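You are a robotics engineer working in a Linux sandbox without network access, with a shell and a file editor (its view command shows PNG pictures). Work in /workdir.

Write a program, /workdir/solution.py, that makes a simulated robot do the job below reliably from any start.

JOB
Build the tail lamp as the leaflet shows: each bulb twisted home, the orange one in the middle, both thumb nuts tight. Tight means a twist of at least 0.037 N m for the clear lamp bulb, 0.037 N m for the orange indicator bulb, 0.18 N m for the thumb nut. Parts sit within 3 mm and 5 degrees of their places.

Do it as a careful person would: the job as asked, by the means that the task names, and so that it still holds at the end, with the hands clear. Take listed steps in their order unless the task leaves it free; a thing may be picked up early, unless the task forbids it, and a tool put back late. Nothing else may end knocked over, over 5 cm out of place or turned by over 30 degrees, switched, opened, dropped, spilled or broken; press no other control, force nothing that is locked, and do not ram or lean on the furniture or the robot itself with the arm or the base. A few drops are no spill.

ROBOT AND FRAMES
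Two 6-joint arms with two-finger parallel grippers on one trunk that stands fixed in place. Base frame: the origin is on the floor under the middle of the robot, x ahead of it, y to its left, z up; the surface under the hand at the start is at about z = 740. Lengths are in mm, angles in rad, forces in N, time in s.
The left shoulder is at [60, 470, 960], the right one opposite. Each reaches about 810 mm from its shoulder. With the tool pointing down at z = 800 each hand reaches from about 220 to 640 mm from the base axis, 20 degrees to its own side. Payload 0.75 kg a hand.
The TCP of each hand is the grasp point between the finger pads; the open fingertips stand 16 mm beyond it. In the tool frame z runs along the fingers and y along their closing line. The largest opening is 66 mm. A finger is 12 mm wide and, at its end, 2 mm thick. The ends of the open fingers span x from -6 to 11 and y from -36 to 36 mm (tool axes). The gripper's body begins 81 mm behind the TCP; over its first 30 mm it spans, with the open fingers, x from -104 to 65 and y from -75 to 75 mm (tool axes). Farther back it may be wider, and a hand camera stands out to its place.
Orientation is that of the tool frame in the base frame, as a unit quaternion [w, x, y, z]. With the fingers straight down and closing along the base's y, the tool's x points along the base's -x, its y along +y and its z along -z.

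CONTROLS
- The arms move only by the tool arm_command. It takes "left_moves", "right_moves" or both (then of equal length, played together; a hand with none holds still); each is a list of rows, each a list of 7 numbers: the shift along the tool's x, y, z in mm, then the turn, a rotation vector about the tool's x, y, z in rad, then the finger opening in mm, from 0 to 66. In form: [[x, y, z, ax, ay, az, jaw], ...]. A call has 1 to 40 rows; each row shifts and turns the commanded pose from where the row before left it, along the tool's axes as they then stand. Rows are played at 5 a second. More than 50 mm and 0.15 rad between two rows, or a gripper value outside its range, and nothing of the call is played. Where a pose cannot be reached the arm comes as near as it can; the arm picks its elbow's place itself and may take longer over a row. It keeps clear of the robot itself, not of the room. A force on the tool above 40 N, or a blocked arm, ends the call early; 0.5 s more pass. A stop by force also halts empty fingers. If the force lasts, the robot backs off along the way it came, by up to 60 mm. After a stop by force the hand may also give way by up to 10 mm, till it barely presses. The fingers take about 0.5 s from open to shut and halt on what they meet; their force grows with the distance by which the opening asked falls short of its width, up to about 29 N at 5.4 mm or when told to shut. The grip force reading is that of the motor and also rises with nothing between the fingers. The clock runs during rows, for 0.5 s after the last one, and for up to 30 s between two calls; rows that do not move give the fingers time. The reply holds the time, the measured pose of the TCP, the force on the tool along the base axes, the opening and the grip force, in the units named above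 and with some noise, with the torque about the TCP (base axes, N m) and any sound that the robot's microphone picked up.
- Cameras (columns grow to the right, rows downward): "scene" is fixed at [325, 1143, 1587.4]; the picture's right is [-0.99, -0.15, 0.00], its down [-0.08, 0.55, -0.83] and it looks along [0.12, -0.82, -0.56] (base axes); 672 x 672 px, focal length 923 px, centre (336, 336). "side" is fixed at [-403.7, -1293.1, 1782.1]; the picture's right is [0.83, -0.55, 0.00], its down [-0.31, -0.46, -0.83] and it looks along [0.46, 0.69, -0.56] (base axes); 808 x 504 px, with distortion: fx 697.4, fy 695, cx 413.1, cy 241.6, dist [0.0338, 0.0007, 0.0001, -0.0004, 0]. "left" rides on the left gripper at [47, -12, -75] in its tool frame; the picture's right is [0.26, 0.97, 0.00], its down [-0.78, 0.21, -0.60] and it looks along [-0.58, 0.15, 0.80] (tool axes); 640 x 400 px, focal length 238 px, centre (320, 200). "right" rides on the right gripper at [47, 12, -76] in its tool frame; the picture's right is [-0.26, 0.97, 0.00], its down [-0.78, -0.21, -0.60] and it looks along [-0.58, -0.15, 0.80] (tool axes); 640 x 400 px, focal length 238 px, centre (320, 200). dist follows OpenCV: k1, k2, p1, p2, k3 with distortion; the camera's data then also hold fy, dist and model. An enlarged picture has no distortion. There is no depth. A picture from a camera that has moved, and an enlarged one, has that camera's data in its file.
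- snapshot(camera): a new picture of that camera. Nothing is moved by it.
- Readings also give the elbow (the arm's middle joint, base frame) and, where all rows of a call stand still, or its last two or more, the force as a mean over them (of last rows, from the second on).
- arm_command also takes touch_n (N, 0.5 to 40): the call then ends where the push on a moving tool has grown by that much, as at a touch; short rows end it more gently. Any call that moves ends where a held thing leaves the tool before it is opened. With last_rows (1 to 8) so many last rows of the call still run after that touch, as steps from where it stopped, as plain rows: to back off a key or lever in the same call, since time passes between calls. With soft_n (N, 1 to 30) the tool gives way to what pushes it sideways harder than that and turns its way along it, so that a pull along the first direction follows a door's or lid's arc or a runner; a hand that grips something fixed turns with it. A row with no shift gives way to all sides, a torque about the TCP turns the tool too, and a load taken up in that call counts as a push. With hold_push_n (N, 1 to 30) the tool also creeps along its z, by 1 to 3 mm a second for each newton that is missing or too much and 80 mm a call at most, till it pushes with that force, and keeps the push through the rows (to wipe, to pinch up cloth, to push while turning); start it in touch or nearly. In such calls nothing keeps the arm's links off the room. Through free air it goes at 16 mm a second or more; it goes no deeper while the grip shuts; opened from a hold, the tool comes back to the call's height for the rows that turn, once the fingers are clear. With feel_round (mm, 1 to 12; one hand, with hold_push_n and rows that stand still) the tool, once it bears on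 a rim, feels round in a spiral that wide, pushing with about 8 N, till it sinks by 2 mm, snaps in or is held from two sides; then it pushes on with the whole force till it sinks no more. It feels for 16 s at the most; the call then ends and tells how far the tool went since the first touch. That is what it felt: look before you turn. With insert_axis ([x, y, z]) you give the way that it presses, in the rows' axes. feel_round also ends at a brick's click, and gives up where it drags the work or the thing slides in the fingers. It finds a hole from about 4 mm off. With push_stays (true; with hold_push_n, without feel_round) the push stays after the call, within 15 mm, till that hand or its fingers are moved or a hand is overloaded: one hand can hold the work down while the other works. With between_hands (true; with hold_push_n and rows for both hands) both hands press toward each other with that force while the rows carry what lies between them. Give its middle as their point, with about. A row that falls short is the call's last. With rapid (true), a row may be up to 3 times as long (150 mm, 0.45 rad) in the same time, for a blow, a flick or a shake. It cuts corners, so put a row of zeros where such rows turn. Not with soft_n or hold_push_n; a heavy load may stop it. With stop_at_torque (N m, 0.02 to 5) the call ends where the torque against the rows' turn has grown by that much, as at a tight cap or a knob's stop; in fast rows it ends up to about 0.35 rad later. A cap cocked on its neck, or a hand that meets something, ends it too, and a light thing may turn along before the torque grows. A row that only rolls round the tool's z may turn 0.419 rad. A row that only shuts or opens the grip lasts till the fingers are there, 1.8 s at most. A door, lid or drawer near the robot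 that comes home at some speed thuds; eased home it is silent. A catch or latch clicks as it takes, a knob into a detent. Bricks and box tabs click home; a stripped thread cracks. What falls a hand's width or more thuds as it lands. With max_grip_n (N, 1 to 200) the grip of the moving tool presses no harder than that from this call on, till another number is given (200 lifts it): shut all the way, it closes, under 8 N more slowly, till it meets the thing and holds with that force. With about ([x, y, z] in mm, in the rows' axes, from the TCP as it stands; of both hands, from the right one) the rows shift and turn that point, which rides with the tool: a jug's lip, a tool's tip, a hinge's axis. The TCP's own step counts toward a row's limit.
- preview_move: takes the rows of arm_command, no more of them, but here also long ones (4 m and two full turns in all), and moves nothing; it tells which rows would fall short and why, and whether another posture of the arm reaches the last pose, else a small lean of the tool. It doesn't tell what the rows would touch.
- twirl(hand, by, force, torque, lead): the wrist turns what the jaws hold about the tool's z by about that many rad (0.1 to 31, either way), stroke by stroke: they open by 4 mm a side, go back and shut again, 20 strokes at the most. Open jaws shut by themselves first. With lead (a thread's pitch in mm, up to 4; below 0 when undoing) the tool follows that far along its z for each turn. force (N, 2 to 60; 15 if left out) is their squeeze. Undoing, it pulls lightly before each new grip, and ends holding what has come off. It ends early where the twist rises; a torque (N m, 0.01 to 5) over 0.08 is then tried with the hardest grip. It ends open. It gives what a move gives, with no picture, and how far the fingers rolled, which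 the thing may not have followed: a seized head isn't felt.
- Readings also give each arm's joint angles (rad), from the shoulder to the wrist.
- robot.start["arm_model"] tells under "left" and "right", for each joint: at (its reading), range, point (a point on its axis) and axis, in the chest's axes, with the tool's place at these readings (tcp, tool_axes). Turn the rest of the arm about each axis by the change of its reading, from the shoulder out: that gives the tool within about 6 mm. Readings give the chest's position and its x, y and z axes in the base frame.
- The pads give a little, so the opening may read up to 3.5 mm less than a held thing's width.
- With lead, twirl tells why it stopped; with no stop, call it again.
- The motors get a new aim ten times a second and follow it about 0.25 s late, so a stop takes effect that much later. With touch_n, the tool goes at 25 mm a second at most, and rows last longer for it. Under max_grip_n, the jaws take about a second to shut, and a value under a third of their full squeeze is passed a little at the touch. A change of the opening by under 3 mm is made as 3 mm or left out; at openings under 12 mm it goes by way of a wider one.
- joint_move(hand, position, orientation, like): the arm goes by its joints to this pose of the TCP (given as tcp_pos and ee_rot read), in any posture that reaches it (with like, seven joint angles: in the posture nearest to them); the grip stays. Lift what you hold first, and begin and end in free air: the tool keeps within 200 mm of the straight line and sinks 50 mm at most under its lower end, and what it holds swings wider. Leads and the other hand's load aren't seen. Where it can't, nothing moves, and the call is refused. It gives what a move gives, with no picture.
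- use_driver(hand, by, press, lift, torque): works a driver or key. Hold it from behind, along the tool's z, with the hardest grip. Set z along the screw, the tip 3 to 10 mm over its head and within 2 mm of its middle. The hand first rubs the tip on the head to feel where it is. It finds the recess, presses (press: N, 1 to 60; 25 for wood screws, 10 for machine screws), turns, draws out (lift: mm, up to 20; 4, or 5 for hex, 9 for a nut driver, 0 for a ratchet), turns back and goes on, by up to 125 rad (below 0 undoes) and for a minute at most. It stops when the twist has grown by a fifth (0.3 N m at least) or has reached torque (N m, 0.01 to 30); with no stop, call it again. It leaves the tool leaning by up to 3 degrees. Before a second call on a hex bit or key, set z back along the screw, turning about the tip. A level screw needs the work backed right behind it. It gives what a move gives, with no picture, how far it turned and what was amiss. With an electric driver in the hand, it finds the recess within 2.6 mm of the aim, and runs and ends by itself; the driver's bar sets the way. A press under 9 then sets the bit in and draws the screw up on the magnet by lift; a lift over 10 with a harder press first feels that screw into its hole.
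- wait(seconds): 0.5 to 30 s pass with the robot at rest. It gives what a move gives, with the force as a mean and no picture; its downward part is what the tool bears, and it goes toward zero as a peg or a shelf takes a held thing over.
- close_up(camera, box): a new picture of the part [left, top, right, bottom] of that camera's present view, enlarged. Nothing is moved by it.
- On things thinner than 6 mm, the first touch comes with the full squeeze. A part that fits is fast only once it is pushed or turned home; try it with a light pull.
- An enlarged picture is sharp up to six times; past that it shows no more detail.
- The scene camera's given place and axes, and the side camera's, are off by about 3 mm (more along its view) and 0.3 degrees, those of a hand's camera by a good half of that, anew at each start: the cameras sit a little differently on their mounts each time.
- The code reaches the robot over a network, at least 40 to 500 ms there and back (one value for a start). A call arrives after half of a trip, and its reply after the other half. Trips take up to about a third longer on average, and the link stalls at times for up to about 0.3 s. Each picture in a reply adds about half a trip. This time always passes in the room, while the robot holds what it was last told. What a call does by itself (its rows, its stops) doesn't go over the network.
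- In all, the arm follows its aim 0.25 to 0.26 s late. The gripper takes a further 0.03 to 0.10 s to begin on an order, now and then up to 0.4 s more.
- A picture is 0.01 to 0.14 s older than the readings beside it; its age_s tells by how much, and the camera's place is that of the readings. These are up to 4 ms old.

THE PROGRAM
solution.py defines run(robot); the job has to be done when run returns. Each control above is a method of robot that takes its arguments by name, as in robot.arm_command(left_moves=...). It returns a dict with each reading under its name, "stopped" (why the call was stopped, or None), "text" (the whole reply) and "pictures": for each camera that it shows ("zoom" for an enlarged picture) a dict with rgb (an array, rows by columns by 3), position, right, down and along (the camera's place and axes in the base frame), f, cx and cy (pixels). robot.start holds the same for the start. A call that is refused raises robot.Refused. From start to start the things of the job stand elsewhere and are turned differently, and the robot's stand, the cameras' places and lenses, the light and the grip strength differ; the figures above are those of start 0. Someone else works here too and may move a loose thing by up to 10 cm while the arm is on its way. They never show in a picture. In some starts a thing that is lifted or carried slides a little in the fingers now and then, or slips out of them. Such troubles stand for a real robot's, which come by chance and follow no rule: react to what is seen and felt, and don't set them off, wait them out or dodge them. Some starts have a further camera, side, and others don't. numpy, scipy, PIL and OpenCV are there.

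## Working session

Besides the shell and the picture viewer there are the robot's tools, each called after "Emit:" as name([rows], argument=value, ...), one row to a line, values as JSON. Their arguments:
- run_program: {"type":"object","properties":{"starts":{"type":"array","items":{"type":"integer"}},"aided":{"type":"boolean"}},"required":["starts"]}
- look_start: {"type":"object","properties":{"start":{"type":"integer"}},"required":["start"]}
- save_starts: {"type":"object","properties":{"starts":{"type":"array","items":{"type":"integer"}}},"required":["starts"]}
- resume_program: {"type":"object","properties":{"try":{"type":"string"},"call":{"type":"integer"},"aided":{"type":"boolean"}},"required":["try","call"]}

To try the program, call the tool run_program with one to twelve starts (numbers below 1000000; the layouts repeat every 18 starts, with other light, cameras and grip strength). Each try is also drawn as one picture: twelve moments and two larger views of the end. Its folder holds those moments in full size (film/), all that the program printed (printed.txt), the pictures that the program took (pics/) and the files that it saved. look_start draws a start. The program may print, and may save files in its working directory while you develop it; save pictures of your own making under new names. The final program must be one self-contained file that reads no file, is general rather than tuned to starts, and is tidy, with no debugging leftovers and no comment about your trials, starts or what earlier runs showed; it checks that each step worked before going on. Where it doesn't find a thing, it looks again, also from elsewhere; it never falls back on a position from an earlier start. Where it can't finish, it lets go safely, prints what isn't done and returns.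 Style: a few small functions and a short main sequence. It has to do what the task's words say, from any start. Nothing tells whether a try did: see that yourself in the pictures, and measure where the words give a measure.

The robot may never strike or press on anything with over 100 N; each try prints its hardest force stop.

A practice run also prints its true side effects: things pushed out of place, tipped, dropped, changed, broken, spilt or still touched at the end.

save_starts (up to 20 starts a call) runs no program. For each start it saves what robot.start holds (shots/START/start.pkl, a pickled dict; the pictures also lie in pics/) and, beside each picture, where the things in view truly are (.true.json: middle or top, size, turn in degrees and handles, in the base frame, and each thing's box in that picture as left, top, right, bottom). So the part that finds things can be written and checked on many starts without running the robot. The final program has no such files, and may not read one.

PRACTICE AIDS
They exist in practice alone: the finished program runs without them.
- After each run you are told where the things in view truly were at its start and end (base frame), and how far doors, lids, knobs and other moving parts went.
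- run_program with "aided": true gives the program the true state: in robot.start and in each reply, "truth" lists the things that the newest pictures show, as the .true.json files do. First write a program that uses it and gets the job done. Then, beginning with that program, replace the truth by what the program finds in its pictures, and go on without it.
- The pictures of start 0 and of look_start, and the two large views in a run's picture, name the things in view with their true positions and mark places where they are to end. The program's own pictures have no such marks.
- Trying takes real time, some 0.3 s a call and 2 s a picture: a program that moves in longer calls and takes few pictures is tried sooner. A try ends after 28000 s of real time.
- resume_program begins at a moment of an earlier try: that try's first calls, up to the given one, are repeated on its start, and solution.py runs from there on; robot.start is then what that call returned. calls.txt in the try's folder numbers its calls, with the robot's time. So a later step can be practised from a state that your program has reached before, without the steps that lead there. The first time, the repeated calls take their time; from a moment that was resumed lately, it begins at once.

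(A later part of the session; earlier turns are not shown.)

```bash
cd /workdir; cat src/a_geom.py src/b_shapes.py src/c_vision.py
```

```text
"""Builds the tail lamp: bulbs, lenses, bezel and thumb nuts, in the leaflet's order.

Poses are 4 x 4 matrices in the base frame; lengths are in mm and angles in rad.
"""
import functools
import itertools

import cv2
import numpy as np
from scipy import fft
from scipy.spatial.transform import Rotation

TABLE = 740.0
X, Y, Z = np.eye(3)
DOWN = np.diag([-1.0, 1.0, -1.0, 1.0])
DEG = np.pi / 180


class Trouble(Exception):
    """A step did not work out; the message says what was seen or felt."""


# ---------------------------------------------------------------- geometry

def unit(v):
    return v / np.maximum(np.linalg.norm(v, axis=-1, keepdims=True), 1e-12)


def pose(rotation, position):
    T = np.eye(4)
    T[:3, :3], T[:3, 3] = rotation, position
    return T


def shift(x, y, z):
    return pose(np.eye(3), (x, y, z))


def turn(vector):
    return pose(cv2.Rodrigues(np.asarray(vector, float))[0], 0)


def twist(step):
    """The pose that a shift and a rotation vector, six numbers, stand for."""
    return shift(*step[:3]) @ turn(step[3:])


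def untwist(T):
    return np.r_[T[:3, 3], Rotation.from_matrix(T[:3, :3]).as_rotvec()]


def inverse(T):
    return pose(T[:3, :3].T, -T[:3, :3].T @ T[:3, 3])


def apply(T, points):
    return np.asarray(points, float) @ T[:3, :3].T + T[:3, 3]


def spread(poses, points):
    """The points, placed at each of many poses."""
    return points @ np.swapaxes(poses[..., :3, :3], -1, -2) + poses[..., None, :3, 3]


def flat(x, y, yaw, height=0.0):
    """The pose of a thing that stands level, at a height above the table."""
    return shift(x, y, TABLE + height) @ turn(Z * yaw)


def yaws(count):
    return np.array([turn(Z * 2 * np.pi * k / count) for k in range(count)])


def about(point, rotation):
    return shift(*point) @ rotation @ shift(*-np.asarray(point))


def yaw_of(T):
    return np.arctan2(T[1, 0], T[0, 0])


def tilt_of(T):
    return np.arccos(np.clip(T[..., 2, 2], -1, 1))


def angle_between(a, b):
    return np.arctan2(np.linalg.norm(np.cross(a, b)), np.dot(a, b))


def swing(a, b):
    """The shortest turn that takes the direction a to the direction b."""
    return turn(unit(np.cross(a, b)) * angle_between(a, b))


def gap(A, B):
    """Level distance between two poses."""
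    return np.linalg.norm(A[:2, 3] - B[:2, 3])


# ---------------------------------------------------------------- the parts' shapes

PITCH = 67.8
DECK = 20.0
POCKET_FLOOR = 15.0
STUD_X = 135.0
STUD_TOP = 45.5
BEZEL_TOP = 8.0
LENS_TOP = 44.0
NUT_TOP = 16.0
GLASS_RADIUS = 13.2
BULB_FOOT = 35.0
BULB_LEAN = 80 * DEG


def square(half, x=0.0):
    return np.array([[x - half, -half], [x + half, -half], [x + half, half], [x - half, half]])


def circle(radius, x=0.0, sides=36):
    t = np.arange(sides) * 2 * np.pi / sides
    return np.c_[np.cos(t), np.sin(t)] * radius / np.cos(np.pi / sides) + [x, 0]


def mirrored(quarter):
    q = np.array(quarter, float)
    return np.r_[q, q[::-1] * [-1, 1], -q, q[::-1] * [1, -1]]


def lattice(low, high, step):
    """Points on the surface of a box."""
    lines = [np.linspace(a, b, int(np.ceil((b - a) / step)) + 1) for a, b in zip(low, high)]
    points = np.array(list(itertools.product(*lines)))
    return points[np.any((points == low) | (points == high), axis=1)]


def rim(polygon, z, facing=0, step=4.0):
    """Edge samples along a level polygon: point, tangent and the normals of the two faces.

    With facing +1 or -1 it is a wall's upper or lower edge, which counts only where it is
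    part of the outline; with 0 it is a line that shows from everywhere.
    """
    samples = []
    for a, b in zip(polygon, np.roll(polygon, -1, axis=0)):
        along = unit(np.r_[b - a, 0])
        wall = np.cross(along, Z)
        count = max(1, int(np.linalg.norm(b - a) / step))
        for t in (np.arange(count) + 0.5) / count:
            samples.append([[*(a + t * (b - a)), z], along, wall, facing * Z if facing else -wall / 2])
    return np.array(samples)


def marking(polygon, z, facing, step=4.0):
    """Edge samples along a line on a level face, which show from the side that it faces, but not edge on."""
    return rim(polygon, z, facing, step) * [[1], [1], [0], [1]]


def walls(polygon, low, high):
    return np.r_[rim(polygon, high, 1), rim(polygon, low, -1)]


def stacked(section, profile):
    """The corners of a convex solid whose section has, at each height, the given size."""
    return np.array([[x, y, z] for z, size in profile for x, y in section(size)])


def silhouette(solids, eye, step):
    """Points along the outline of some convex solids as the eye sees them, and their outward normals."""
    depth = np.linalg.norm(eye)
    axes = swing(Z, -eye / depth + 1e-6)[:3, :3]
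    hulls, points, normals = [], [], []
    for solid in solids:
        local = (solid - eye) @ axes
        seen = local[:, :2] * depth / local[:, 2:]
        order = cv2.convexHull(seen.astype(np.float32), returnPoints=False)[:, 0]
        hulls.append(np.c_[solid, seen][np.r_[order, order[0]]])
    for hull in hulls:
        length = np.r_[0, np.cumsum(np.linalg.norm(np.diff(hull[:, 3:], axis=0), axis=1))]
        behind, ahead = (np.stack([np.interp(np.arange(0, length[-1] - step, step) + d, length, c) for c in hull.T], 1)
                         for d in (0, step / 2))
        point, shows = (behind + ahead) / 2, np.ones(len(ahead), bool)
        for other in (other[:, 3:] for other in hulls if other is not hull):
            inward = np.diff(other, axis=0) @ [[0, 1], [-1, 0]]
            shows &= np.any(point[:, 3:] @ inward.T < np.sum(other[1:] * inward, 1), axis=1)
        points.append(point[shows, :3])
        normals.append(unit(np.cross((ahead - behind)[shows, :3], points[-1] - eye)))
    return points, normals


class Shape:
    """The edges by which a part is seen: fixed lines, and the outline of convex solids."""

    def __init__(self, lines=(), solids=(), step=1.5, dark=False):
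        self.lines = np.concatenate([np.empty((0, 4, 3)), *lines])
        self.solids, self.step, self.dark = solids, step, dark
        self.corners = np.concatenate([self.lines[:, 0], *solids])

    def lowest(self, T):
        return apply(T, self.corners)[:, 2].min()

    def outline(self, eye):
        """The edge points that show from the eye, and their outward normals."""
        point, along, face_a, face_b = self.lines.transpose(1, 0, 2)
        ray, grazing = unit(eye - point), np.where(face_a.any(1), 0, 0.15)
        shows = (np.sum(face_a * ray, 1) > 0) != (np.sum(face_b * ray, 1) > grazing)
        normal = unit(np.cross(along, ray))
        normal *= np.sign(np.sum(normal * (face_a + face_b), 1))[:, None]
        points, normals = silhouette(self.solids, eye, self.step)
        return np.concatenate([point[shows], *points]), np.concatenate([normal[shows], *normals])


HOUSING_PLAN = mirrored([[151, 21.1], [102, 38.1]])
BEZEL_PLAN = mirrored([[151, 21.1], [126.3, 21.1], [101.7, 38.1]])
POCKETS = [square(32.3, k * PITCH)[::-1] for k in (-1, 0, 1)]
WINDOWS = [square(29.4, k * PITCH)[::-1] for k in (-1, 0, 1)]
EYELETS = [circle(4.7, k * STUD_X, 12)[::-1] for k in (-1, 1)]
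RINGS = [edge + 5.05 * k for k in range(4) for edge in (3.1, 6.2)]
GLASS = [(GLASS_RADIUS * np.sin(a), GLASS_RADIUS * np.cos(a)) for a in np.arange(-20, 91, 10) * DEG]
STEM = np.array([apply(T, [[1, 0, z], Z, X + Y / 5, X - Y / 5]) for T in yaws(16) for z in np.arange(-14, -2, 1.5)])

HOUSING = Shape([walls(HOUSING_PLAN, 0, DECK), *(walls(p, POCKET_FLOOR, DECK) for p in POCKETS)], dark=True)
BEZEL = Shape([np.r_[rim(p, BEZEL_TOP), rim(p, 0, -1)] for p in [BEZEL_PLAN, *WINDOWS, *EYELETS]])
BLOCK = Shape([rim(mirrored([[80, 24]]), 17), *(rim(circle(8.75, k * 55, 12), 17) for k in (-1, 0, 1))])
NUT = Shape([marking(circle(r, sides=18), z, facing) for r, z, facing in ((4.2, NUT_TOP, 1), (4.6, 0, -1), (8.5, 0, -1))],
            [stacked(circle, [(5, 13.7), (NUT_TOP, 13.7)]), stacked(circle, [(0, 8.5), (6, 8.5)])])
STUD = Shape([rim(circle(2.5, sides=12), STUD_TOP)], [stacked(circle, [(30, 4), (44, 4), (STUD_TOP, 2.5)])], 1)
LAMP = Shape([rim(HOUSING_PLAN, 0, -1), rim(BEZEL_PLAN, 30, 1)], dark=True)
LENS = Shape([marking(square(25.6), LENS_TOP, 1, 3), marking(square(26.6), 0, -1, 3),
              *(marking(circle(r, sides=int(1.5 * r) + 4), 44.4, 1, 9) for r in RINGS)],
             [stacked(square, [(0, 31.6), (4.5, 31.6)]), stacked(square, [(0, 28.6), (41, 27.8), (LENS_TOP, 25.6)])], 2)
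BULB = Shape([STEM, rim(circle(7.5, sides=16), -16)],
             [stacked(circle, [(-BULB_FOOT, 5.5), (-33, 7.6), (-12, 7.6)]), stacked(circle, [(-14.5, 7.6), *GLASS])])

PAD = shift(2, 0, 8)
LYING = shift(0, 0, GLASS_RADIUS) @ turn(Y * BULB_LEAN)


def grips(places, leans=(-52, -44, -36, -27, -18, -9, 0, 9, 18, 27, 35, 41)):
    """Tool poses with the pads at each place, closing along its y and leaning about it."""
    return np.array([place @ turn(Y * lean * DEG) @ DOWN @ inverse(PAD) for place in places for lean in leans])


def grips_all_round(height, upturned):
    """Grips from above and from the sides at one height of a part, and from below at another."""
    return grips([shift(0, 0, upturned if k == 2 else height) @ turn(Y * k * np.pi / 2) for k in range(4)])


def tilted(shape, *tilts):
    """Poses in which a shape touches the table, tilted by so many degrees."""
    turns = [turn(Y * tilt * DEG) for tilt in tilts]
    return [shift(0, 0, -shape.lowest(T)) @ T for T in turns]


class Kind:
    """What a sort of part looks like, how much room it takes and how it can be held.

    Its clearest edges lie at the height `level`, it looks the same from `folds` sides, and a
    match that scores over `sure` is taken to be it. It can be put down in any of its `rests`, of
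    which the first is the usual one. A fall may turn it about its own axes by up to `tumble`.
    """

    def __init__(self, shape, boxes, level, folds, sure, holds=DOWN, width=0.0, squeeze=200,
                 rests=(np.eye(4),), tumble=(0, 0, 0)):
        self.shape, self.level, self.folds, self.sure = shape, level, folds, sure
        self.holds, self.width, self.squeeze = inverse(rests[0]) @ holds, width, squeeze
        self.rests, self.tumble = rests, np.array(tumble)
        self.boxes = [lattice(low, high, 25) for low, high in boxes]
        self.points = np.concatenate(self.boxes)
        self.middle, self.size = self.points.mean(0), np.ptp(self.points, axis=0)
        self.radius = np.linalg.norm(apply(rests[0], self.points)[:, :2], axis=1).max()
        self.zoom = np.clip(60 / self.radius, 1, 2)
        self.sides = yaws(folds) if folds > 1 else yaws(32)[[0, 1, -1, 2, -2]]
        count = max(int(1.4 * self.radius), 80)
        self.postures = np.concatenate([yaws(count)[:count // folds + 1] @ rests[0], *(yaws(48) @ T for T in rests[2:])])


HOUSING_BOXES = [((-115, -38, 0), (115, 38, DECK)), ((-168, -28, 0), (151, 28, DECK)),
                 *(((x - 4, -4, 0), (x + 4, 4, STUD_TOP)) for x in (-STUD_X, STUD_X))]
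CROSS_BARS = [S @ turn(Z * np.pi / 2) @ shift(0, PITCH / 2, 11.5) @ F for S in yaws(2) for F in yaws(2)]
ASKEW = [side @ turn(Z * skew * DEG) for side in yaws(2) for skew in (-60, -42, -21, 21, 42, 60)]

HOUSINGS = Kind(HOUSING, HOUSING_BOXES, 18, 2, 0.35)
LAMPS = Kind(LAMP, HOUSING_BOXES, 30, 2, 0.2)
BLOCKS = Kind(BLOCK, [((-80, -24, 0), (80, 24, 17))], 17, 2, 0.4)
BEZELS = Kind(BEZEL, [((-115, -38, 0), (115, 38, BEZEL_TOP)), ((-151, -21, 0), (151, 21, BEZEL_TOP))], 6, 2, 0.3,
              grips(CROSS_BARS), 8.8, tumble=(1.7, 0.35, 0))
LENSES = Kind(LENS, [((-32, -32, 0), (32, 32, 5)), ((-28, -28, 0), (28, 28, LENS_TOP))], 42, 4, 0.17,
              grips_all_round(28, 16), 56.5, 20, tilted(LENS, 0, 30, 100), (3, 3, 0))
NUTS = Kind(NUT, [((-13, -13, 0), (13, 13, NUT_TOP))], NUT_TOP, 24, 0.5,
            grips_all_round(12, 4), 27.5, 20, tilted(NUT, 0, 25, 97), (0, 4.5, 0))
BULBS = Kind(BULB, [((-13, -13, -13), (13, 13, 13)), ((-8, -8, -BULB_FOOT), (8, 8, 0))], 11, 1, 0.17,
             shift(0, 0, GLASS_RADIUS + 1) @ np.r_[grips(yaws(2)), grips(ASKEW, (-12, 12))], 26.0, 15,
             [LYING], (0, 2.5, 0))


class Part:
    """A part, where it was last seen, and its home in the housing's frame, whose x points away from the plug."""

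    def __init__(self, name, kind, colour=None, home=None):
        self.name = f"{colour} {name}" if colour else name
        self.kind, self.colour, self.home = kind, colour, home
        self.pose, self.seated, self.turned = None, False, 0.0


def kit():
    """The parts, those that are easiest to tell from the others first."""
    places = (-PITCH, 0, PITCH)
    return [Part("housing", HOUSINGS), Part("bezel", BEZELS, home=shift(0, 0, 22)), Part("bulb block", BLOCKS),
            *(Part("nut", NUTS, home=shift(x, 0, 30.5)) for x in (-STUD_X, STUD_X)),
            *(Part("lens", LENSES, colour, shift(x, 0, 16)) for x, colour in zip(places, ("red", "orange", "clear"))),
            *(Part("bulb", BULBS, colour, shift(x, 0, 40)) for x, colour in zip(places, ("clear", "orange", "clear")))]


# ---------------------------------------------------------------- pictures

LEVEL = (3, 3, 0.3, 0.003, 0.003, 0.1)
LOOSE = (20, 20, 20, 0.1, 0.1, 0.1)
NEAR = (4, 4, 4, 0.1, 0.1, 0.05)
FREE = (10, 10, 10, 0.3, 0.3, 0.3)
CONVINCING = 0.42


def sample(image, uv):
    uv = (uv if uv.ndim == 3 else uv[:, None]).astype(np.float32)
    if not uv.size:
        return np.zeros(uv.shape[:2] + image.shape[2:], np.float32)
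    return cv2.remap(image, uv[..., 0], uv[..., 1], cv2.INTER_LINEAR, borderMode=cv2.BORDER_CONSTANT)


def stated_camera(picture):
    axes = np.stack([picture["right"], picture["down"], picture["along"]], 1)
    return pose(Rotation.from_matrix(axes).as_matrix(), picture["position"])


class View:
    """A picture with the pose of its camera and a mask of the pixels that can be used."""

    def __init__(self, picture, camera):
        self.camera, self.rgb, self.f = camera, picture["rgb"], picture["f"]
        self.centre = np.array([picture["cx"], picture["cy"]]) - 0.5
        self.free = np.zeros(self.rgb.shape[:2], np.uint8)
        self.free[3:-3, 3:-3] = 1

    @property
    @functools.lru_cache(maxsize=4)
    def image(self):
        """The smoothed picture, in units of its own grain."""
        image = cv2.GaussianBlur(self.rgb.astype(np.float32), (0, 0), 1.0)
        steps = np.diff(image[::4], axis=1)[image[::4, 1:, 1] > 60]
        return image / (0.15 + float(np.median(np.sqrt(np.mean(steps ** 2, -1)))) if len(steps) else 1.0)

    def project(self, points):
        local = apply(inverse(self.camera), points)
        return local[..., :2] / np.maximum(local[..., 2:], 1.0) * self.f + self.centre

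    def hide(self, points, margin=3):
        """Masks the picture of a convex thing."""
        hull = cv2.convexHull(np.clip(self.project(points), -2e4, 2e4).astype(np.int32))
        cv2.fillConvexPoly(self.free, hull, 0)
        cv2.polylines(self.free, [hull], True, 0, 2 * margin + 1)

    def colours(self, points):
        """The colours of those of the points that are in view."""
        uv = self.project(points)
        return sample(self.rgb, uv)[sample(self.free, uv) > 0].astype(float)

    def laid_flat(self, origin, shape):
        """The picture laid on to a level grid of 1 mm cells, and a weight for how squarely it shows each cell."""
        to_camera = (inverse(self.camera) @ shift(*origin))[:3, [1, 0, 3]]
        to_picture = np.c_[np.eye(3, 2) * self.f, [*self.centre, 1]] @ to_camera
        image, free = (cv2.warpPerspective(layer, to_picture, shape[::-1], flags=cv2.INTER_LINEAR | cv2.WARP_INVERSE_MAP)
                       for layer in (self.image, self.free))
        i, j = np.indices(shape, np.float32, sparse=True)
        x, y, z = map(float, self.camera[:3, 3] - origin)
        ahead = to_camera[2, 0] * j + to_camera[2, 2] > -to_camera[2, 1] * i
        return image, ahead * cv2.erode(free, None) * (z ** 2 / ((i - x) ** 2 + (j - y) ** 2 + z ** 2)) ** 2


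def sharp_rise(view, dark, uv, across, soft):
    """How steeply the picture changes at some places, beyond what shading that is `soft` pixels wide explains."""
    def slope(width):
        half = (across * width / 2)[:, None]
        step = sample(view.image, uv + half) - sample(view.image, uv - half)
        return (step.mean(2) if dark else np.sqrt(np.mean(step ** 2, 2))) / width
    return slope(1) - np.maximum(slope(soft[:, None]), 0)


def seek_edges(view, shape, T, reach):
    """Looks for an edge within reach (mm) of each point of the shape's outline at the pose T.

    Gives the edges' offsets in pixels, the change of these with a twist of T, the range
    that was searched in pixels, and how clear each edge is, from 0 to 1.
    """
    to_camera = inverse(view.camera) @ T
    point, normal = shape.outline(inverse(to_camera)[:3, 3])
    local = apply(to_camera, point)
    depth = np.maximum(local[:, 2], 1.0)
    across = unit((normal @ to_camera[:3, :3].T)[:, :2])
    span = np.maximum(reach * view.f / depth, 1.5)
    offsets = np.linspace(-1, 1, 41) * span[:, None]
    uv = view.project(apply(T, point))[:, None] + offsets[..., None] * across[:, None]
    seen = (sample(view.free, uv).min(1) > 0) & (depth > 20)
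    rise = sharp_rise(view, shape.dark, uv, across, np.maximum(5 * view.f / depth, 10))
    before, at, after = rise[:, :-2], rise[:, 1:-1], rise[:, 2:]
    merit = np.sqrt(np.maximum(at, 0)) * (at >= before) * (at > after) * (1 - 0.5 * np.linspace(-1, 1, 39) ** 2)
    best = np.arange(len(point)), merit.argmax(1)
    bend = np.minimum((before - 2 * at + after)[best], -1e-6)
    offset = offsets[:, 1:-1][best] + np.clip((before - after)[best] / bend / 2, -1, 1) * span / 20
    clear = np.clip((at[best] - 1.5) / 2.5, 0, 1) * (merit[best] > 0)
    pull = np.c_[across, -np.sum(across * local[:, :2], 1) / depth] * (view.f / depth)[:, None] @ to_camera[:3, :3]
    return offset[seen], np.c_[pull, np.cross(point, pull)][seen], span[seen], clear[seen]


class Fit:
    """A shape's pose, moved from a guess on to the edges in some views.

    slack holds how far the guess may be off, along and about each axis of the frame.
    """

    def __init__(self, shape, views, guess, slack=LEVEL, reach=4, frame=np.eye(4)):
        axes = np.kron(np.eye(2), (inverse(frame) @ guess)[:3, :3])
        self.pose, prior = guess, axes.T @ np.diag(np.array(slack, float) ** -2) @ axes
        for reach in [r for r in (8, 6, 4, 3, 2, 1.2, 0.8) if r <= reach]:
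            found = [seek_edges(view, shape, self.pose, reach) for view in views]
            offset, change, span, clear = map(np.concatenate, zip(*found))
            strayed, step = untwist(inverse(guess) @ self.pose), np.zeros(6)
            for width in (1, 0.6, 0.35, 0.25):
                miss = (offset - change @ step) / span
                weight = clear / (1 + (miss / width) ** 2) ** 2 * (2 / span) ** 2
                self.information = change.T @ (change * weight[:, None])
                step = np.linalg.solve(self.information + prior, change.T @ (weight * offset) - prior @ strayed)
            self.pose = self.pose @ twist(step)
        self.count, self.support = len(miss), np.sum(clear * (np.abs(miss) < 0.5))
        self.quality = self.support / (self.count + 5)


def best_fit(shape, views, guesses, *options):
    """The fit from the first guess, unless that from another is clearly better."""
    fits = [Fit(shape, views, T, *options) for T in guesses]
    return max(fits, key=lambda fit: fit.quality + 0.05 * (fit is fits[0]))


def edges_in(image):
    """The sharp edges in a picture, as complex numbers whose angle is twice the edge's and whose size is below 1."""
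    total, power = 0, 27
    for layer in cv2.split(image):
        slope = (cv2.Sobel(layer, -1, 0, 1) + 1j * cv2.Sobel(layer, -1, 1, 0)) / 4
        shading = np.hypot(cv2.blur(slope.real, (7, 7)), cv2.blur(slope.imag, (7, 7)))
        edge = (slope * np.maximum(1 - shading / (np.abs(slope) + 1e-6), 0)) ** 2
        total, power = total + edge, power + np.abs(edge)
    return total / power


def correlate(spectrum, cells, normals):
    """How well an outline agrees with some edges, given by their spectrum, when it is shifted to each cell."""
    template = np.zeros_like(spectrum)
    np.add.at(template, tuple((np.round(cells).astype(int) % spectrum.shape).T), (unit(normals) @ (1, 1j)) ** 2)
    return fft.ifft2(spectrum * np.conj(fft.fft2(template))).real


class Plan:
    """The edges in some views, laid on to a level grid of 1 mm cells at a height above the table."""

    def __init__(self, views, low, high, height):
        self.low = np.array(low, float)
        shape = [fft.next_fast_len(int(n)) for n in np.subtract(high, low)]
        total, seen = np.zeros(shape, np.complex64), np.zeros(shape, np.float32)
        for view in views:
            image, weight = view.laid_flat((*low, TABLE + height), shape)
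            left, top, width, length = cv2.boundingRect(np.uint8(weight > 0.02 * weight.max()))
            if width:
                shown = np.s_[top:top + length, left:left + width]
                total[shown] += weight[shown] * edges_in(image[shown])
                seen[shown] += weight[shown]
        self.edges = total / (seen + 1e-3)

    def search(self, shape, postures, count):
        """The best matches of a shape that lies in one of some postures, as (score, pose)."""
        spectrum, matches = fft.fft2(self.edges), []
        best, which = np.zeros(spectrum.shape, np.float32), np.zeros(spectrum.shape, np.int16)
        for k, T in enumerate(postures):
            point, normal = shape.outline(apply(inverse(T), Z * 1e5))
            score = correlate(spectrum, apply(T, point)[:, :2], normal @ T[:2, :3].T) / len(point)
            which[score > best] = k
            best = np.maximum(best, score)
        for _ in range(count):
            i, j = np.unravel_index(best.argmax(), best.shape)
            matches.append((float(best[i, j]), flat(*(self.low + (i, j)), 0) @ postures[which[i, j]]))
            cv2.circle(best, (int(j), int(i)), 15, -1, -1)
        return matches


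def nearest_views(views, point, count=3):
    def remoteness(view):
        return np.linalg.norm((view.camera[:3, 3] - point) * (1, 1, 0.5)) + 1e4 * (not len(view.colours([point])))
    return sorted(views, key=remoteness)[:count]


def candidates(kind, views, low, high, count, slack=LEVEL, reach=4):
    """Places within a box on the table where a kind of part may lie, as (score, fit), the likeliest first."""
    matches = Plan(views, low, high, kind.level).search(kind.shape, kind.postures, count)
    fits = [Fit(kind.shape, nearest_views(views, T[:3, 3]), T, slack, reach) for _, T in matches]
    return sorted(((score * fit.quality, fit) for (score, _), fit in zip(matches, fits)), key=lambda found: -found[0])


def track(kind, views, T, slack=LEVEL):
    """A fit of a long part that lies about as it did at T."""
    near = Plan(views, T[:2, 3] - 240, T[:2, 3] + 240, kind.level)
    matches = near.search(kind.shape, [turn(Z * (yaw_of(T) + k * DEG)) for k in range(-10, 11, 2)], 3)
    return best_fit(kind.shape, views, [T] + [match for _, match in matches], slack, 8)


class Sketch:
    """The edges in a view that known parts do not explain, at a quarter of its size, and the cells in which some places show."""

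    def __init__(self, view, places, known):
        free = view.free.copy()
        for part in known:
            points = apply(part.pose, part.kind.shape.outline(apply(inverse(part.pose), view.camera[:3, 3]))[0])
            for u, v in np.clip(view.project(points), -99, 9999).astype(int):
                cv2.circle(free, (u, v), 4, 0, -1)
        edges = edges_in(cv2.pyrDown(view.image)) * cv2.erode(free, None)[::2, ::2]
        self.view, self.spectrum = view, fft.fft2(cv2.pyrDown(edges.real) + 1j * cv2.pyrDown(edges.imag))
        self.cells = np.ravel_multi_index(np.round(view.project(places).T[::-1] / 4).astype(int), self.spectrum.shape, "clip")

    def scores(self, kind, T):
        """How well a part, turned as at T, agrees with the edges when its middle is at each of the places."""
        to_camera = inverse(self.view.camera) @ T
        point, normal = kind.shape.outline(inverse(to_camera)[:3, 3])
        uv = self.view.project(apply(T, point)) - self.view.project(apply(T, kind.middle))
        return correlate(self.spectrum, uv[:, ::-1] / 4, normal @ to_camera[[1, 0], :3].T).take(self.cells) / len(uv) ** 0.5


def tumbled_fits(kind, sketches, places, guesses, chance):
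    """Fits of a part that lies as guessed, or any way up with its middle at one of some places."""
    def placed(T):
        score = sum(sketch.scores(kind, T) for sketch in sketches)
        return score.max(), shift(*places[score.argmax()] - apply(T, kind.middle)) @ T

    def best(poses, count):
        return [T for _, T in sorted(map(placed, poses), key=lambda found: -found[0])[:count]]

    nudge = 8 / np.sqrt(kind.size @ kind.size - kind.size ** 2) * (1, 1, kind.tumble[0] > 0)
    poses = [shift(*chance.choice(places)) @ turn(Z * chance.uniform(0, 2 * np.pi))
             @ turn(kind.tumble * chance.uniform(-X, 1) * chance.random()) for _ in range(1500)]
    for count, tries in ((300, 0), (100, 3), (40, 6), (20, 8)):
        poses = [best([T, *(T @ about(kind.middle, turn(chance.normal(0, nudge))) for _ in range(tries))], 1)[0]
                 for T in best(poses, count)]
    return [Fit(kind.shape, [sketch.view for sketch in sketches], T, FREE) for T in guesses + poses]


def colour_of(view, point):
    colours = view.colours(point + np.c_[circle(8, sides=12), np.zeros(12)])
    red, green, blue = np.median(colours, 0) if len(colours) else (0, 0, 0)
    if red - blue < 0.3 * red:
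        return "clear"
    return "red" if green - blue < 0.25 * (red - blue) else "orange" if red else "unseen"
```

```bash
cd /workdir; cat src/d_arm.py src/e_plan.py
```

```text
# ---------------------------------------------------------------- the arms

UPPER_ARM, FOREARM, HAND = 305.85, 300.0, 199.8
OPEN = 66.0

# From the shoulder to the TCP: the part of a twist that each link moves along, its nominal
# length, the joint that turns it, and how far the real arm may differ.
LINKS = [(0, 0, None, 8), (1, 0, None, 8), (2, 0, None, 5), (3, 0, None, .005), (4, 0, None, .005),
         (5, 0, 0, .03), (0, 0, None, 1.5), (4, 0, 1, .01), (2, UPPER_ARM, None, 1.5),
         (3, 0, None, .002), (5, 0, None, .002), (4, 0, 2, .01), (2, FOREARM, None, 1.5),
         (1, 0, None, 1), (5, 0, 3, .07), (0, 0, None, .5), (4, 0, 4, .05), (1, 0, None, .5),
         (3, 0, None, .002), (5, 0, 5, .07), (2, HAND, None, .2)]
DOUBT = np.r_[[link[3] for link in LINKS], 1.5, 1.5, 2.5, .003, .003, .003]
JOINT_LINKS = [i for i, link in enumerate(LINKS) if link[2] is not None]
JOINT_LOW = np.array([-2.6, -1.5, 0.22, -2.0, 0.25, -2.9])
JOINT_HIGH = np.array([2.6, 1.39, 2.8, 2.0, 2.1, 2.9])
FRICTION_LAG = np.array([.006, .014, .007, .0025, .002, .007])
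FEELING = np.r_[np.zeros((4, 2)), circle(1.3, sides=7)]


def chain(shoulder, joints, errors):
    """The TCP's pose, and the pose of each link on the way to it."""
    T, links = shift(*shoulder), []
    for (part, length, joint, _), error in zip(LINKS, errors):
        amount = length + error + (0 if joint is None else joints[joint])
        T = T @ (shift(*np.eye(3)[part] * amount) if part < 3 else turn(np.eye(3)[part - 3] * amount))
        links.append(T)
    return T, links


def link_twists(links, T):
    """How the pose T, in its own axes, moves with each link."""
    local = inverse(T) @ np.array(links)
    part = np.array([link[0] for link in LINKS])
    axis = local[np.arange(len(links)), :3, part % 3]
    turning = (part >= 3)[:, None]
    return np.c_[np.where(turning, np.cross(local[:, :3, 3], axis), axis), axis * turning].T


def damped_solve(J, miss, weights, damping):
    J = J * np.array(weights)[:, None]
    return np.linalg.solve(J.T @ J + damping ** 2 * np.eye(J.shape[1]), J.T @ (miss * weights))


def nominal_joints(shoulder, T):
    """Joint angles for one pose or many, elbow up; a pose that is too far gives a straight elbow."""
    wrist = T[..., :3, 3] - HAND * T[..., :3, 2] - shoulder
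    far = np.clip(np.linalg.norm(wrist, axis=-1), 20, UPPER_ARM + FOREARM - 0.01)
    upper = (np.arccos(unit(wrist)[..., 2])
             - np.arccos((UPPER_ARM ** 2 + far ** 2 - FOREARM ** 2) / (2 * UPPER_ARM * far)))
    elbow = np.arccos((far ** 2 - UPPER_ARM ** 2 - FOREARM ** 2) / (2 * UPPER_ARM * FOREARM))
    level, pitch = unit(wrist * (1, 1, 0)), (upper + elbow)[..., None]
    side, ahead = np.cross(Z, level), level * np.sin(pitch) + Z * np.cos(pitch)
    M = np.stack([np.cross(side, ahead), side, ahead], -2) @ T[..., :3, :3]
    return np.stack([np.arctan2(wrist[..., 1], wrist[..., 0]), upper, elbow, np.arctan2(M[..., 1, 2], M[..., 0, 2]),
                     np.arccos(np.clip(M[..., 2, 2], -1, 1)), np.arctan2(M[..., 2, 1], -M[..., 2, 0])], -1)


def finger(jaw, side):
    """Points along the edges of one finger, in the tool frame."""
    sections = ((-4, 9, 16, 2), (-7, 12, 8, 5), (-11, 15, -2, 10), (-15, 18, -13, 15), (-19, 21, -25, 21),
                (-25, 27, -40, 27), (-29, 27, -55, 27))
    return np.array([[x, side * (jaw / 2 + y), z] for *xs, z, thick in sections for x in xs for y in (0, thick)])


GRIPPER_BODY = np.r_[lattice((-21, -76, -98), (21, 76, -70), 28), lattice((-119, -24, -135), (-85, 24, -92), 48),
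                     lattice((-85, -24, -135), (-25, 24, -100), 48), lattice((42, -24, -92), (63, 24, -68), 24),
                     lattice((-28, -28, -215), (28, 28, -150), 65)]
JAW_ROOM = lattice((-16, -55, -54), (22, 55, -13), 42)


class Arm:
    """One arm. Its methods take and give true poses; `errors` links them to the readings."""

    def __init__(self, robot, side):
        self.robot, self.side = robot, side
        self.outward = 1 if side == "left" else -1
        self.shoulder = np.add(robot.start["chest position"], robot.start["arm_model"][side]["point"][1])
        self.errors = np.zeros(len(DOUBT))
        self.jaw, self.load, self.in_hand = OPEN, None, np.eye(4)
        self.lag = self.trail = np.zeros(6)
        self.note(robot.start, halted=True)
        self.mount = inverse(self.reading) @ stated_camera(robot.start["pictures"][side])

    def note(self, reply, halted):
        """Takes in new readings, and keeps track of how far friction holds each joint back."""
        w, x, y, z = reply[self.side + "_ee_rot"]
        self.reading = pose(Rotation.from_quat([x, y, z, w]).as_matrix(), reply[self.side + "_tcp_pos"])
        self.width, self.reply = reply[self.side + "_width"], reply
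        self.push, self.torque = reply[self.side + "_force"][2], reply[self.side + "_moment"][2]
        if self.load:
            self.load.pose = self.tcp @ self.in_hand
        if halted:
            self.aim = self.reading
        trail = nominal_joints(self.shoulder, self.aim) - nominal_joints(self.shoulder, self.reading)
        self.lag, self.trail = np.clip(self.lag + trail - self.trail, -FRICTION_LAG, FRICTION_LAG), trail

    @property
    def tcp(self):
        return chain(self.shoulder, nominal_joints(self.shoulder, self.reading), self.errors)[0]

    @property
    def eye(self):
        """The hand camera's true pose in the tool frame."""
        return self.mount @ twist(self.errors[-6:])

    def as_read(self, T):
        """The reading at which the TCP is truly at T."""
        joints = self.joints(T)
        for _ in range(3):
            there, links = chain(self.shoulder, joints, self.errors)
            joints = joints + damped_solve(link_twists(links, there)[:, JOINT_LINKS], untwist(inverse(there) @ T),
                                           [1, 1, 1, 100, 100, 100], 12)
        return chain(self.shoulder, joints, 0 * self.errors)[0]

    def joints(self, poses):
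        """Nearly the joint readings at true poses."""
        return nominal_joints(self.shoulder + self.errors[:3], poses) - self.errors[JOINT_LINKS]

    def strain(self, poses):
        """A cost that grows toward the joints' limits and is infinite beyond them."""
        joints = self.joints(poses)
        room = np.minimum(joints - JOINT_LOW, JOINT_HIGH - joints)
        return np.where(room > 0, 3 * np.exp(-np.abs(room) / 0.2), np.inf).sum(-1)

    def bulk(self, jaw=None, loaded=True):
        """Points on the gripper and on what it holds, in the tool frame."""
        jaw = max(self.jaw, self.width) if jaw is None else jaw
        load = [apply(self.in_hand, self.load.kind.points)] if self.load and loaded else []
        return np.concatenate([finger(jaw, -1), finger(jaw, 1), GRIPPER_BODY, *load])

    def rows_to(self, aim, step):
        """Rows that take the commanded pose straight to a new one."""
        move, self.aim = untwist(inverse(self.aim) @ aim), aim
        count = int(max(np.linalg.norm(move[:3]) / step, np.linalg.norm(move[3:]) / 0.14)) + 1
        move /= count
        return [[*map(float, move[:3] @ turn(move[3:] * i)[:3, :3]), *map(float, move[3:]), float(self.jaw)]
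                for i in range(count)]

    def unload(self):
        part, self.load, self.in_hand = self.load, None, np.eye(4)
        return part

    def miss(self, T):
        """The shift and turn that take the load, or else the TCP, to where it is with the tool at T."""
        now, wanted = self.tcp @ self.in_hand, T @ self.in_hand
        return np.r_[wanted[:3, 3] - now[:3, 3], untwist(wanted @ inverse(now))[3:]]

    def corrected_aim(self, miss, fine=1.0):
        """The commanded pose that makes up for a miss. Shifts under `fine` are left to the wrist, which sticks least."""
        now, links = chain(self.shoulder, nominal_joints(self.shoulder, self.reading), self.errors)
        J = link_twists(links, shift(*(now @ self.in_hand)[:3, 3]))[:, JOINT_LINKS]
        step = damped_solve(J, miss, [1, 1, 1, 100, 100, 100], 20)
        step[:3] *= np.abs(step[:3]) * np.linalg.norm(J[:3, :3], axis=0) > fine
        step[3:] = damped_solve(J[:, 3:], miss - J[:, :3] @ step[:3], [1, 1, 0.2, 20, 20, 60], 5)
        way = np.clip(step / 0.003, -1, 1)
        take_up = np.maximum((0.7 * FRICTION_LAG * way - self.lag) * np.sign(way), 0) * way
        joints = nominal_joints(self.shoulder, self.aim) + 0.85 * step + take_up - 0.5 * self.lag * (step == 0)
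        return chain(self.shoulder, joints, 0 * self.errors)[0]

    def look(self, at=None, zoom=1.0):
        """A view from the hand camera, enlarged round a point, with the fingers masked."""
        if zoom == 1:
            picture = self.robot.snapshot(camera=self.side)["pictures"][self.side]
        else:
            whole = View(self.robot.start["pictures"][self.side], self.tcp @ self.eye)
            picture = enlarged(self.robot, self.side, whole, at, zoom)
        self.reading = stated_camera(picture) @ inverse(self.mount)
        view = View(picture, self.tcp @ self.eye)
        for side in (-1, 1):
            view.hide(apply(self.tcp, finger(self.width, side)), int(4 * zoom))
        return view


def enlarged(robot, camera, whole, at, zoom):
    size = np.array(whole.free.shape[::-1])
    half = size / zoom / 2
    middle = np.clip(whole.project(at), half, size - half)
    box = [int(round(v)) for v in (*(middle - half), *(middle + half))]
    return robot.close_up(camera=camera, box=box)["pictures"]["zoom"]


def drive(arm, aims, step=25.0, rest=2, **options):
    """Takes an arm through commanded poses; it is trouble if it is stopped or loses its load."""
    rows = [row for aim in aims for row in arm.rows_to(aim, step)] + [[0, 0, 0, 0, 0, 0, float(arm.jaw)]] * rest
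    for first in range(0, len(rows), 40):
        reply = arm.robot.arm_command(**{arm.side + "_moves": rows[first:first + 40]}, **options)
        arm.note(reply, halted=reply["stopped"])
        if arm.load and (arm.width < arm.load.kind.width / 3 or "left the tool" in str(reply["stopped"])):
            raise Trouble(f"the {arm.unload().name} slipped out of the fingers")
        if reply["stopped"]:
            raise Trouble(reply["stopped"])


def set_jaw(arm, jaw, **options):
    arm.jaw = jaw
    drive(arm, [], **options)


def glide(arm, T):
    """Moves straight to a nearby pose, first taking up the slack that friction leaves in each joint."""
    now, aim, goal = (nominal_joints(arm.shoulder, P) for P in (arm.reading, arm.aim, arm.as_read(T)))
    way = np.clip((goal - now) / 0.01, -1, 1)
    taut = aim + 0.8 * FRICTION_LAG * way - arm.lag * np.abs(way)
    drive(arm, [chain(arm.shoulder, joints, 0 * arm.errors)[0] for joints in (taut, taut + goal - now)], 10)


def rise(arm, height):
    glide(arm, shift(0, 0, height) @ arm.tcp)


def relax(arm):
    """Aims the joints where they are, so that the hand does not creep on."""
    drive(arm, [chain(arm.shoulder, nominal_joints(arm.shoulder, arm.aim) - arm.lag, 0 * arm.errors)[0]], rest=0)


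def settle(arm, T, across=1.0, height=1.5):
    """Corrects what friction and sag leave, until the hand is this near the pose T."""
    for _ in range(20):
        miss = arm.miss(T)
        errors = [np.hypot(*miss[:2]) / across, miss[2] / height, np.hypot(*miss[3:5]) / 0.025, miss[5] * 60 / across]
        if np.abs(errors).max() < 1 or arm.push > 22:
            break
        drive(arm, [arm.corrected_aim(np.clip(miss, -6, 6))])
    if np.abs(errors).max() > 3:
        raise Trouble(f"the {arm.side} hand stays {np.linalg.norm(miss[:3]):.0f} mm off its aim")


def descend(arm, T, across=1.0, up=Z):
    """Lines the hand up over the pose T and takes it straight down there."""
    over = shift(*up / up[2] * max(-arm.miss(T)[2], 0)) @ T
    glide(arm, over)
    settle(arm, over, 2, 9)
    glide(arm, shift(*2 * up) @ T)
    settle(arm, T, across)


def lower(arm, T):
    """Goes down toward the pose T in small steps, feeling about where it stalls. Tells how far above T it ends."""
    above, stalls = -arm.miss(T)[2], 0
    while above > 0.5 and stalls < (len(FEELING) if above > 2.5 else 4) and arm.push < 22:
        miss = arm.miss(shift(*FEELING[stalls], 0) @ T)
        drive(arm, [arm.corrected_aim(np.maximum(miss, [-9, -9, -3 if arm.push < 8 else -0.5, -1, -1, -1]))])
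        now = -arm.miss(T)[2]
        above, stalls = min(now, above), stalls + 1 if now > above - 0.7 else 0
    return above


def shove(arm, T, ways):
    """Edges the hand by its wrist to the pose T or past it; along each of the ways it ends as far on as it has been."""
    for _ in range(10):
        drive(arm, [arm.corrected_aim(np.clip(arm.miss(T), -2, 2), fine=np.inf)])
        short = ways @ arm.miss(T)[:3]
        if short.max() < 0.4:
            break
        T = shift(*np.maximum(-short, 0) @ ways) @ T


# ---------------------------------------------------------------- the bench and the ways across it

CELL = 2.0
MAP_LOW, MAP_CELLS = np.array([-200.0, -900.0]), np.array([600, 900])
STAND_FRONT, STAND_TOP = 175.0, 833.0


class Heights:
    """The height of the robot's stand, the table and the parts on it, each part widened by a margin."""

    def __init__(self, parts, margin):
        self.map = np.full(MAP_CELLS, TABLE, np.float32)
        solids = [apply(part.pose, box) for part in parts for box in part.kind.boxes]
        for solid in sorted(solids, key=lambda points: points[:, 2].max()):
            cells = np.round((solid[:, :2] - MAP_LOW) / CELL).astype(np.int32)
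            cv2.fillConvexPoly(self.map, cv2.convexHull(cells[:, ::-1].copy()), solid[:, 2].max())
        size = 2 * round(margin / CELL) + 1
        self.map = cv2.dilate(self.map, cv2.getStructuringElement(cv2.MORPH_ELLIPSE, (size, size)))
        self.map[:int((STAND_FRONT + 5 - MAP_LOW[0]) / CELL)] = STAND_TOP

    def at(self, points):
        cells = np.clip((points[..., :2] - MAP_LOW) / CELL + 0.5, 0, MAP_CELLS - 1).astype(int)
        return self.map[cells[..., 0], cells[..., 1]]

    def headroom(self, poses, points):
        """How far the points, placed at each pose, could sink before one of them touches."""
        placed = spread(poses, points)
        return (placed[..., 2] - self.at(placed)).min(-1)


class Bench:
    """The robot's arms, the parts, and from where to where ahead of the robot the bench is known to be free."""

    def __init__(self, robot):
        self.robot, self.arms, self.parts = robot, [Arm(robot, "left"), Arm(robot, "right")], kit()
        self.housing, self.heading, self.busy = self.parts[0], Y, set(self.arms)
        self.front, self.back = 400.0, 570.0
        self.chance, self.variety = np.random.default_rng(0), 0.0

    def all(self, kind):
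        return [part for part in self.parts if part.kind is kind]

    def known(self):
        return [part for part in self.parts if part.pose is not None]

    def missing(self):
        return [part for part in self.parts if part.pose is None and not part.seated]

    def heights(self, margin, without=None):
        ignored = [without, *(arm.load for arm in self.arms)]
        return Heights([part for part in self.known() if part not in ignored], margin)

    def move_lamp(self, T):
        """Notes the housing's pose, whichever end of it T has first, and with it those of the parts in it."""
        self.housing.pose = T if T[:3, 0] @ self.heading > 0 else T @ turn(Z * np.pi)
        for part in self.parts:
            if part.seated:
                part.pose = self.housing.pose @ part.home

    def nearest_arm(self, point):
        return min(self.arms, key=lambda arm: np.linalg.norm(point - arm.shoulder))

    def other(self, arm):
        return self.arms[1 - self.arms.index(arm)]


def route(arm, goal):
    """Poses from the hand to a goal: turning as the joints would, along a straight line where that can be done."""
    start, end = (nominal_joints(arm.shoulder, T) for T in (arm.reading, arm.as_read(goal)))
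    count = int(np.max(np.abs(end - start) * [2.4, 2, 1.5, 1.2, 1.2, 1]) / 0.12) + 2
    curved = np.array([chain(arm.shoulder, q, arm.errors)[0] for q in np.linspace(start, end, count)])
    straight = curved.copy()
    straight[:, :3, 3] = np.linspace(curved[0, :3, 3], curved[-1, :3, 3], count)
    return straight if np.isfinite(arm.strain(straight[1:-1])).all() else curved


def lift(bench, arm, poses, headroom=20.0):
    """How far each tool pose has to be raised to leave that headroom over all that is near."""
    heights = bench.heights(20)
    if not arm.load:
        heights.map = np.maximum(heights.map, TABLE + LENS_TOP)
    room = np.minimum(heights.headroom(poses, arm.bulk()), Heights([], 0).headroom(poses, JAW_ROOM))
    return np.maximum(headroom - room, 0)


def travel(bench, arm, goal, headroom=20.0):
    """Takes the hand over whatever is in its way to a goal, or to as low above it as leaves that headroom."""
    path = route(arm, goal)
    need = lift(bench, arm, path, headroom)
    need = np.minimum(np.maximum.accumulate(need), np.maximum.accumulate(need[::-1])[::-1])
    apart = np.abs(np.subtract.outer(*[np.arange(len(need))] * 2))
    end = shift(0, 0, need[-1]) @ path[-1]
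    path[:, 2, 3] += np.max(need - 8 * np.maximum(apart - 1, 0), axis=1)
    bench.busy.add(arm)
    drive(arm, map(arm.as_read, [*path, end]), 30 if arm.load else 45)


def park(bench, arm):
    if arm in bench.busy:
        travel(bench, arm, flat(330, arm.outward * 600, arm.outward * 0.4, 260) @ DOWN, 40)
        bench.busy.remove(arm)


def take_turn(bench, arm):
    """Gets the other arm out of this one's way."""
    park(bench, bench.other(arm))
    return arm


class Effort:
    """Rates tool poses for an arm: steep leans, joint limits and nearness to things are bad, touching is ruled out.

    The bench's variety adds some chance, so that a second try differs from the first.
    """

    def __init__(self, bench, without=None, overlap=2.0, margin=2.0):
        self.close, self.near = bench.heights(margin, without), bench.heights(8, without)
        self.bench, self.overlap = bench, overlap

    def __call__(self, arm, poses, jaw):
        upright = -poses[..., 2, 2]
        cost = np.maximum(arm.strain(poses), arm.strain(shift(0, 0, 60) @ poses))
        cost += 4 * (1 - upright) + 12 * np.maximum(0.62 - upright, 0)
        within = np.isfinite(cost)
        poses, bulk = poses[within], arm.bulk(jaw, loaded=False)
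        x, _, z = spread(poses, np.r_[GRIPPER_BODY, JAW_ROOM]).T
        to_stand = np.maximum(x - STAND_FRONT, z - STAND_TOP).min(0)
        to_back = (self.bench.back - x + (z - TABLE) / 2).min(0)
        touching = np.min([self.close.headroom(poses, bulk), to_stand - 9, to_back], 0) < -self.overlap
        cost[within] += (np.where(touching, np.inf, 0) + 3 * (self.near.headroom(poses, bulk) < -2)
                         + np.maximum(20 - to_stand, 0) / 4 + np.maximum(40 - to_back, 0) / 20)
        return cost + self.bench.variety * self.bench.chance.random(cost.shape)


def viewpoints(arm, target, distances, slants):
    """Tool poses from which the hand camera has the target in the clear part of its picture."""
    aimed = swing(arm.eye[:3, :3] @ unit(np.array([0, -0.42, 1])), Z) @ shift(*-arm.eye[:3, 3])
    tilts = [side @ turn(Y * slant * DEG) for slant in slants for side in yaws(12 if slant else 1)]
    return np.concatenate([shift(*target) @ tilt @ yaws(12) @ DOWN @ shift(0, 0, -distance) @ aimed
                           for distance in distances for tilt in tilts])


def behind_stand(eyes, points):
    """Tells for each eye and point whether the robot's stand is between them."""
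    (eye_x, _, eye_z), (x, _, z) = ((p - (STAND_FRONT, 0, STAND_TOP)).T for p in (eyes, points))
    return (eye_x < 0)[:, None] & (np.outer(eye_x, z) > np.outer(eye_z, x))


def look_at(bench, arm, points, distance, zoom=1.0, unlike=()):
    """A view of some points from as nearly above as the hand goes, and from another side than some earlier views."""
    target = np.mean(points, 0)
    poses = viewpoints(arm, target, (distance, 1.7 * distance), (0, 15, 30, 45, 60))
    take_turn(bench, arm).jaw = OPEN
    poses[:, 2, 3] += lift(bench, arm, poses)
    rays, local = (poses @ arm.eye)[:, :3, 3] - target, spread(np.linalg.inv(poses @ arm.eye), np.array(points))
    cut_off = np.any(np.abs(local[..., :2] / local[..., 2:] + (0, 0.35)) > (1.3, 0.45), axis=-1).mean(1)
    hidden = behind_stand(rays + target, np.array(points)).mean(1)
    moved = np.abs(arm.joints(poses) - arm.joints(arm.tcp))[:, 3:].sum(1)
    slant, far = np.arccos(unit(rays)[:, 2].clip(max=1)), np.linalg.norm(rays, axis=1) / distance
    cost = Effort(bench)(arm, poses, OPEN) + 7 * slant + 12 * far + 15 * cut_off + 60 * hidden + moved / 2
    for view in unlike:
        cost += 20 * (unit(rays) @ unit(view.camera[:3, 3] - target) > np.cos(35 * DEG))
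    if not np.isfinite(cost.min()):
        raise Trouble(f"no hand camera can be taken near {np.round(target)}")
    travel(bench, arm, poses[cost.argmin()])
    return arm.look(target, zoom)


def opening(kind):
    return min(kind.width + 14, OPEN)


def pick_costs(bench, effort, kind, T):
    """The effort of each arm, hold and side for taking or putting a part at a pose."""
    poses = T @ kind.sides @ kind.holds[:, None]
    askew = np.abs(kind.holds[:, 2, 1:2])
    return np.stack([effort(arm, poses, opening(kind)) + 10 * askew for arm in bench.arms])


def seat_costs(bench, effort, kind, seats):
    """The effort of each arm and hold for putting a part at each of its seats."""
    return np.stack([effort(arm, seats @ kind.holds[:, None], kind.width + 5) for arm in bench.arms])


def free_spots(bench, part, rests):
    """Poses on the table, among the other parts, where a part can be put down in one of some rests."""
    heights, found = bench.heights(22, part), []
    grid = itertools.product(np.arange(bench.front + 30, bench.back - 20, 35), np.arange(-280, 281, 35))
    places = np.concatenate([flat(x, y, 0) @ yaws(12) for x, y in grid])
    for rest in rests:
        spots = bench.chance.permutation(places) @ rest
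        on_table = spread(spots, part.kind.points)[..., 0].min(-1) > bench.front
        found.append(spots[on_table & (heights.headroom(spots, part.kind.points) > -6)][:180])
    return np.concatenate(found)


def plan(bench, part, seats):
    """Chooses the arm, the side and the hold to take a part with, if there are any.

    Where no single grip gets it to one of its seats, it also gives a spot to put it down on the way.
    """
    effort, kind, spot = Effort(bench, part), part.kind, None
    here, seated = pick_costs(bench, effort, kind, part.pose), seat_costs(bench, effort, kind, seats).min(-1)
    total = here + seated[..., None]
    if total.min() > 9 and len(spots := free_spots(bench, part, kind.rests[:3 if tilt_of(part.pose) > 0.3 else 1])):
        there = np.array([pick_costs(bench, effort, kind, T).min(-1) for T in spots])
        remaining = np.array([gap(T, seats[0]) for T in spots])
        way = np.array([gap(part.pose, T) for T in spots]) + remaining - gap(part.pose, seats[0])
        onward = np.minimum((there + seated).min((1, 2)), 30 + remaining / 20 + 10 * tilt_of(spots))
        relay = (here.min(-1) + there).min((1, 2)) + onward + way / 100 + 4
        if relay.min() < total.min():
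            spot, total = spots[relay.argmin()], here + there[relay.argmin()][..., None]
    arm, hold, side = np.unravel_index(total.argmin(), total.shape)
    return (bench.arms[arm], kind.sides[side], kind.holds[hold], spot) if np.isfinite(total.min()) else None


PINCHES = grips([shift(x, 0, 4 + abs(tilt) / 4) @ turn(X * tilt * DEG) for x in (0, -5, 5) for tilt in (0, -16, 16)])


def pinches(bench, part):
    """The ways to get the fingers round a part from any side, as (effort, arm, tool pose, opening)."""
    effort, corners = Effort(bench, part, overlap=4, margin=0), apply(part.pose, part.kind.shape.corners)
    for arm, side in itertools.product(bench.arms, yaws(36)):
        low, high = np.percentile(corners @ side[:3, :3], (0, 100), axis=0)
        jaw, poses = high[1] - low[1] + 9, side @ shift(*(low + high) / 2) @ PINCHES
        costs = effort(arm, poses, jaw) + np.linalg.norm((PINCHES @ PAD)[:, :3, 3], axis=1)
        yield from ((cost, arm, T, jaw) for cost, T in zip(costs, poses) if cost < np.inf and jaw < OPEN)
```

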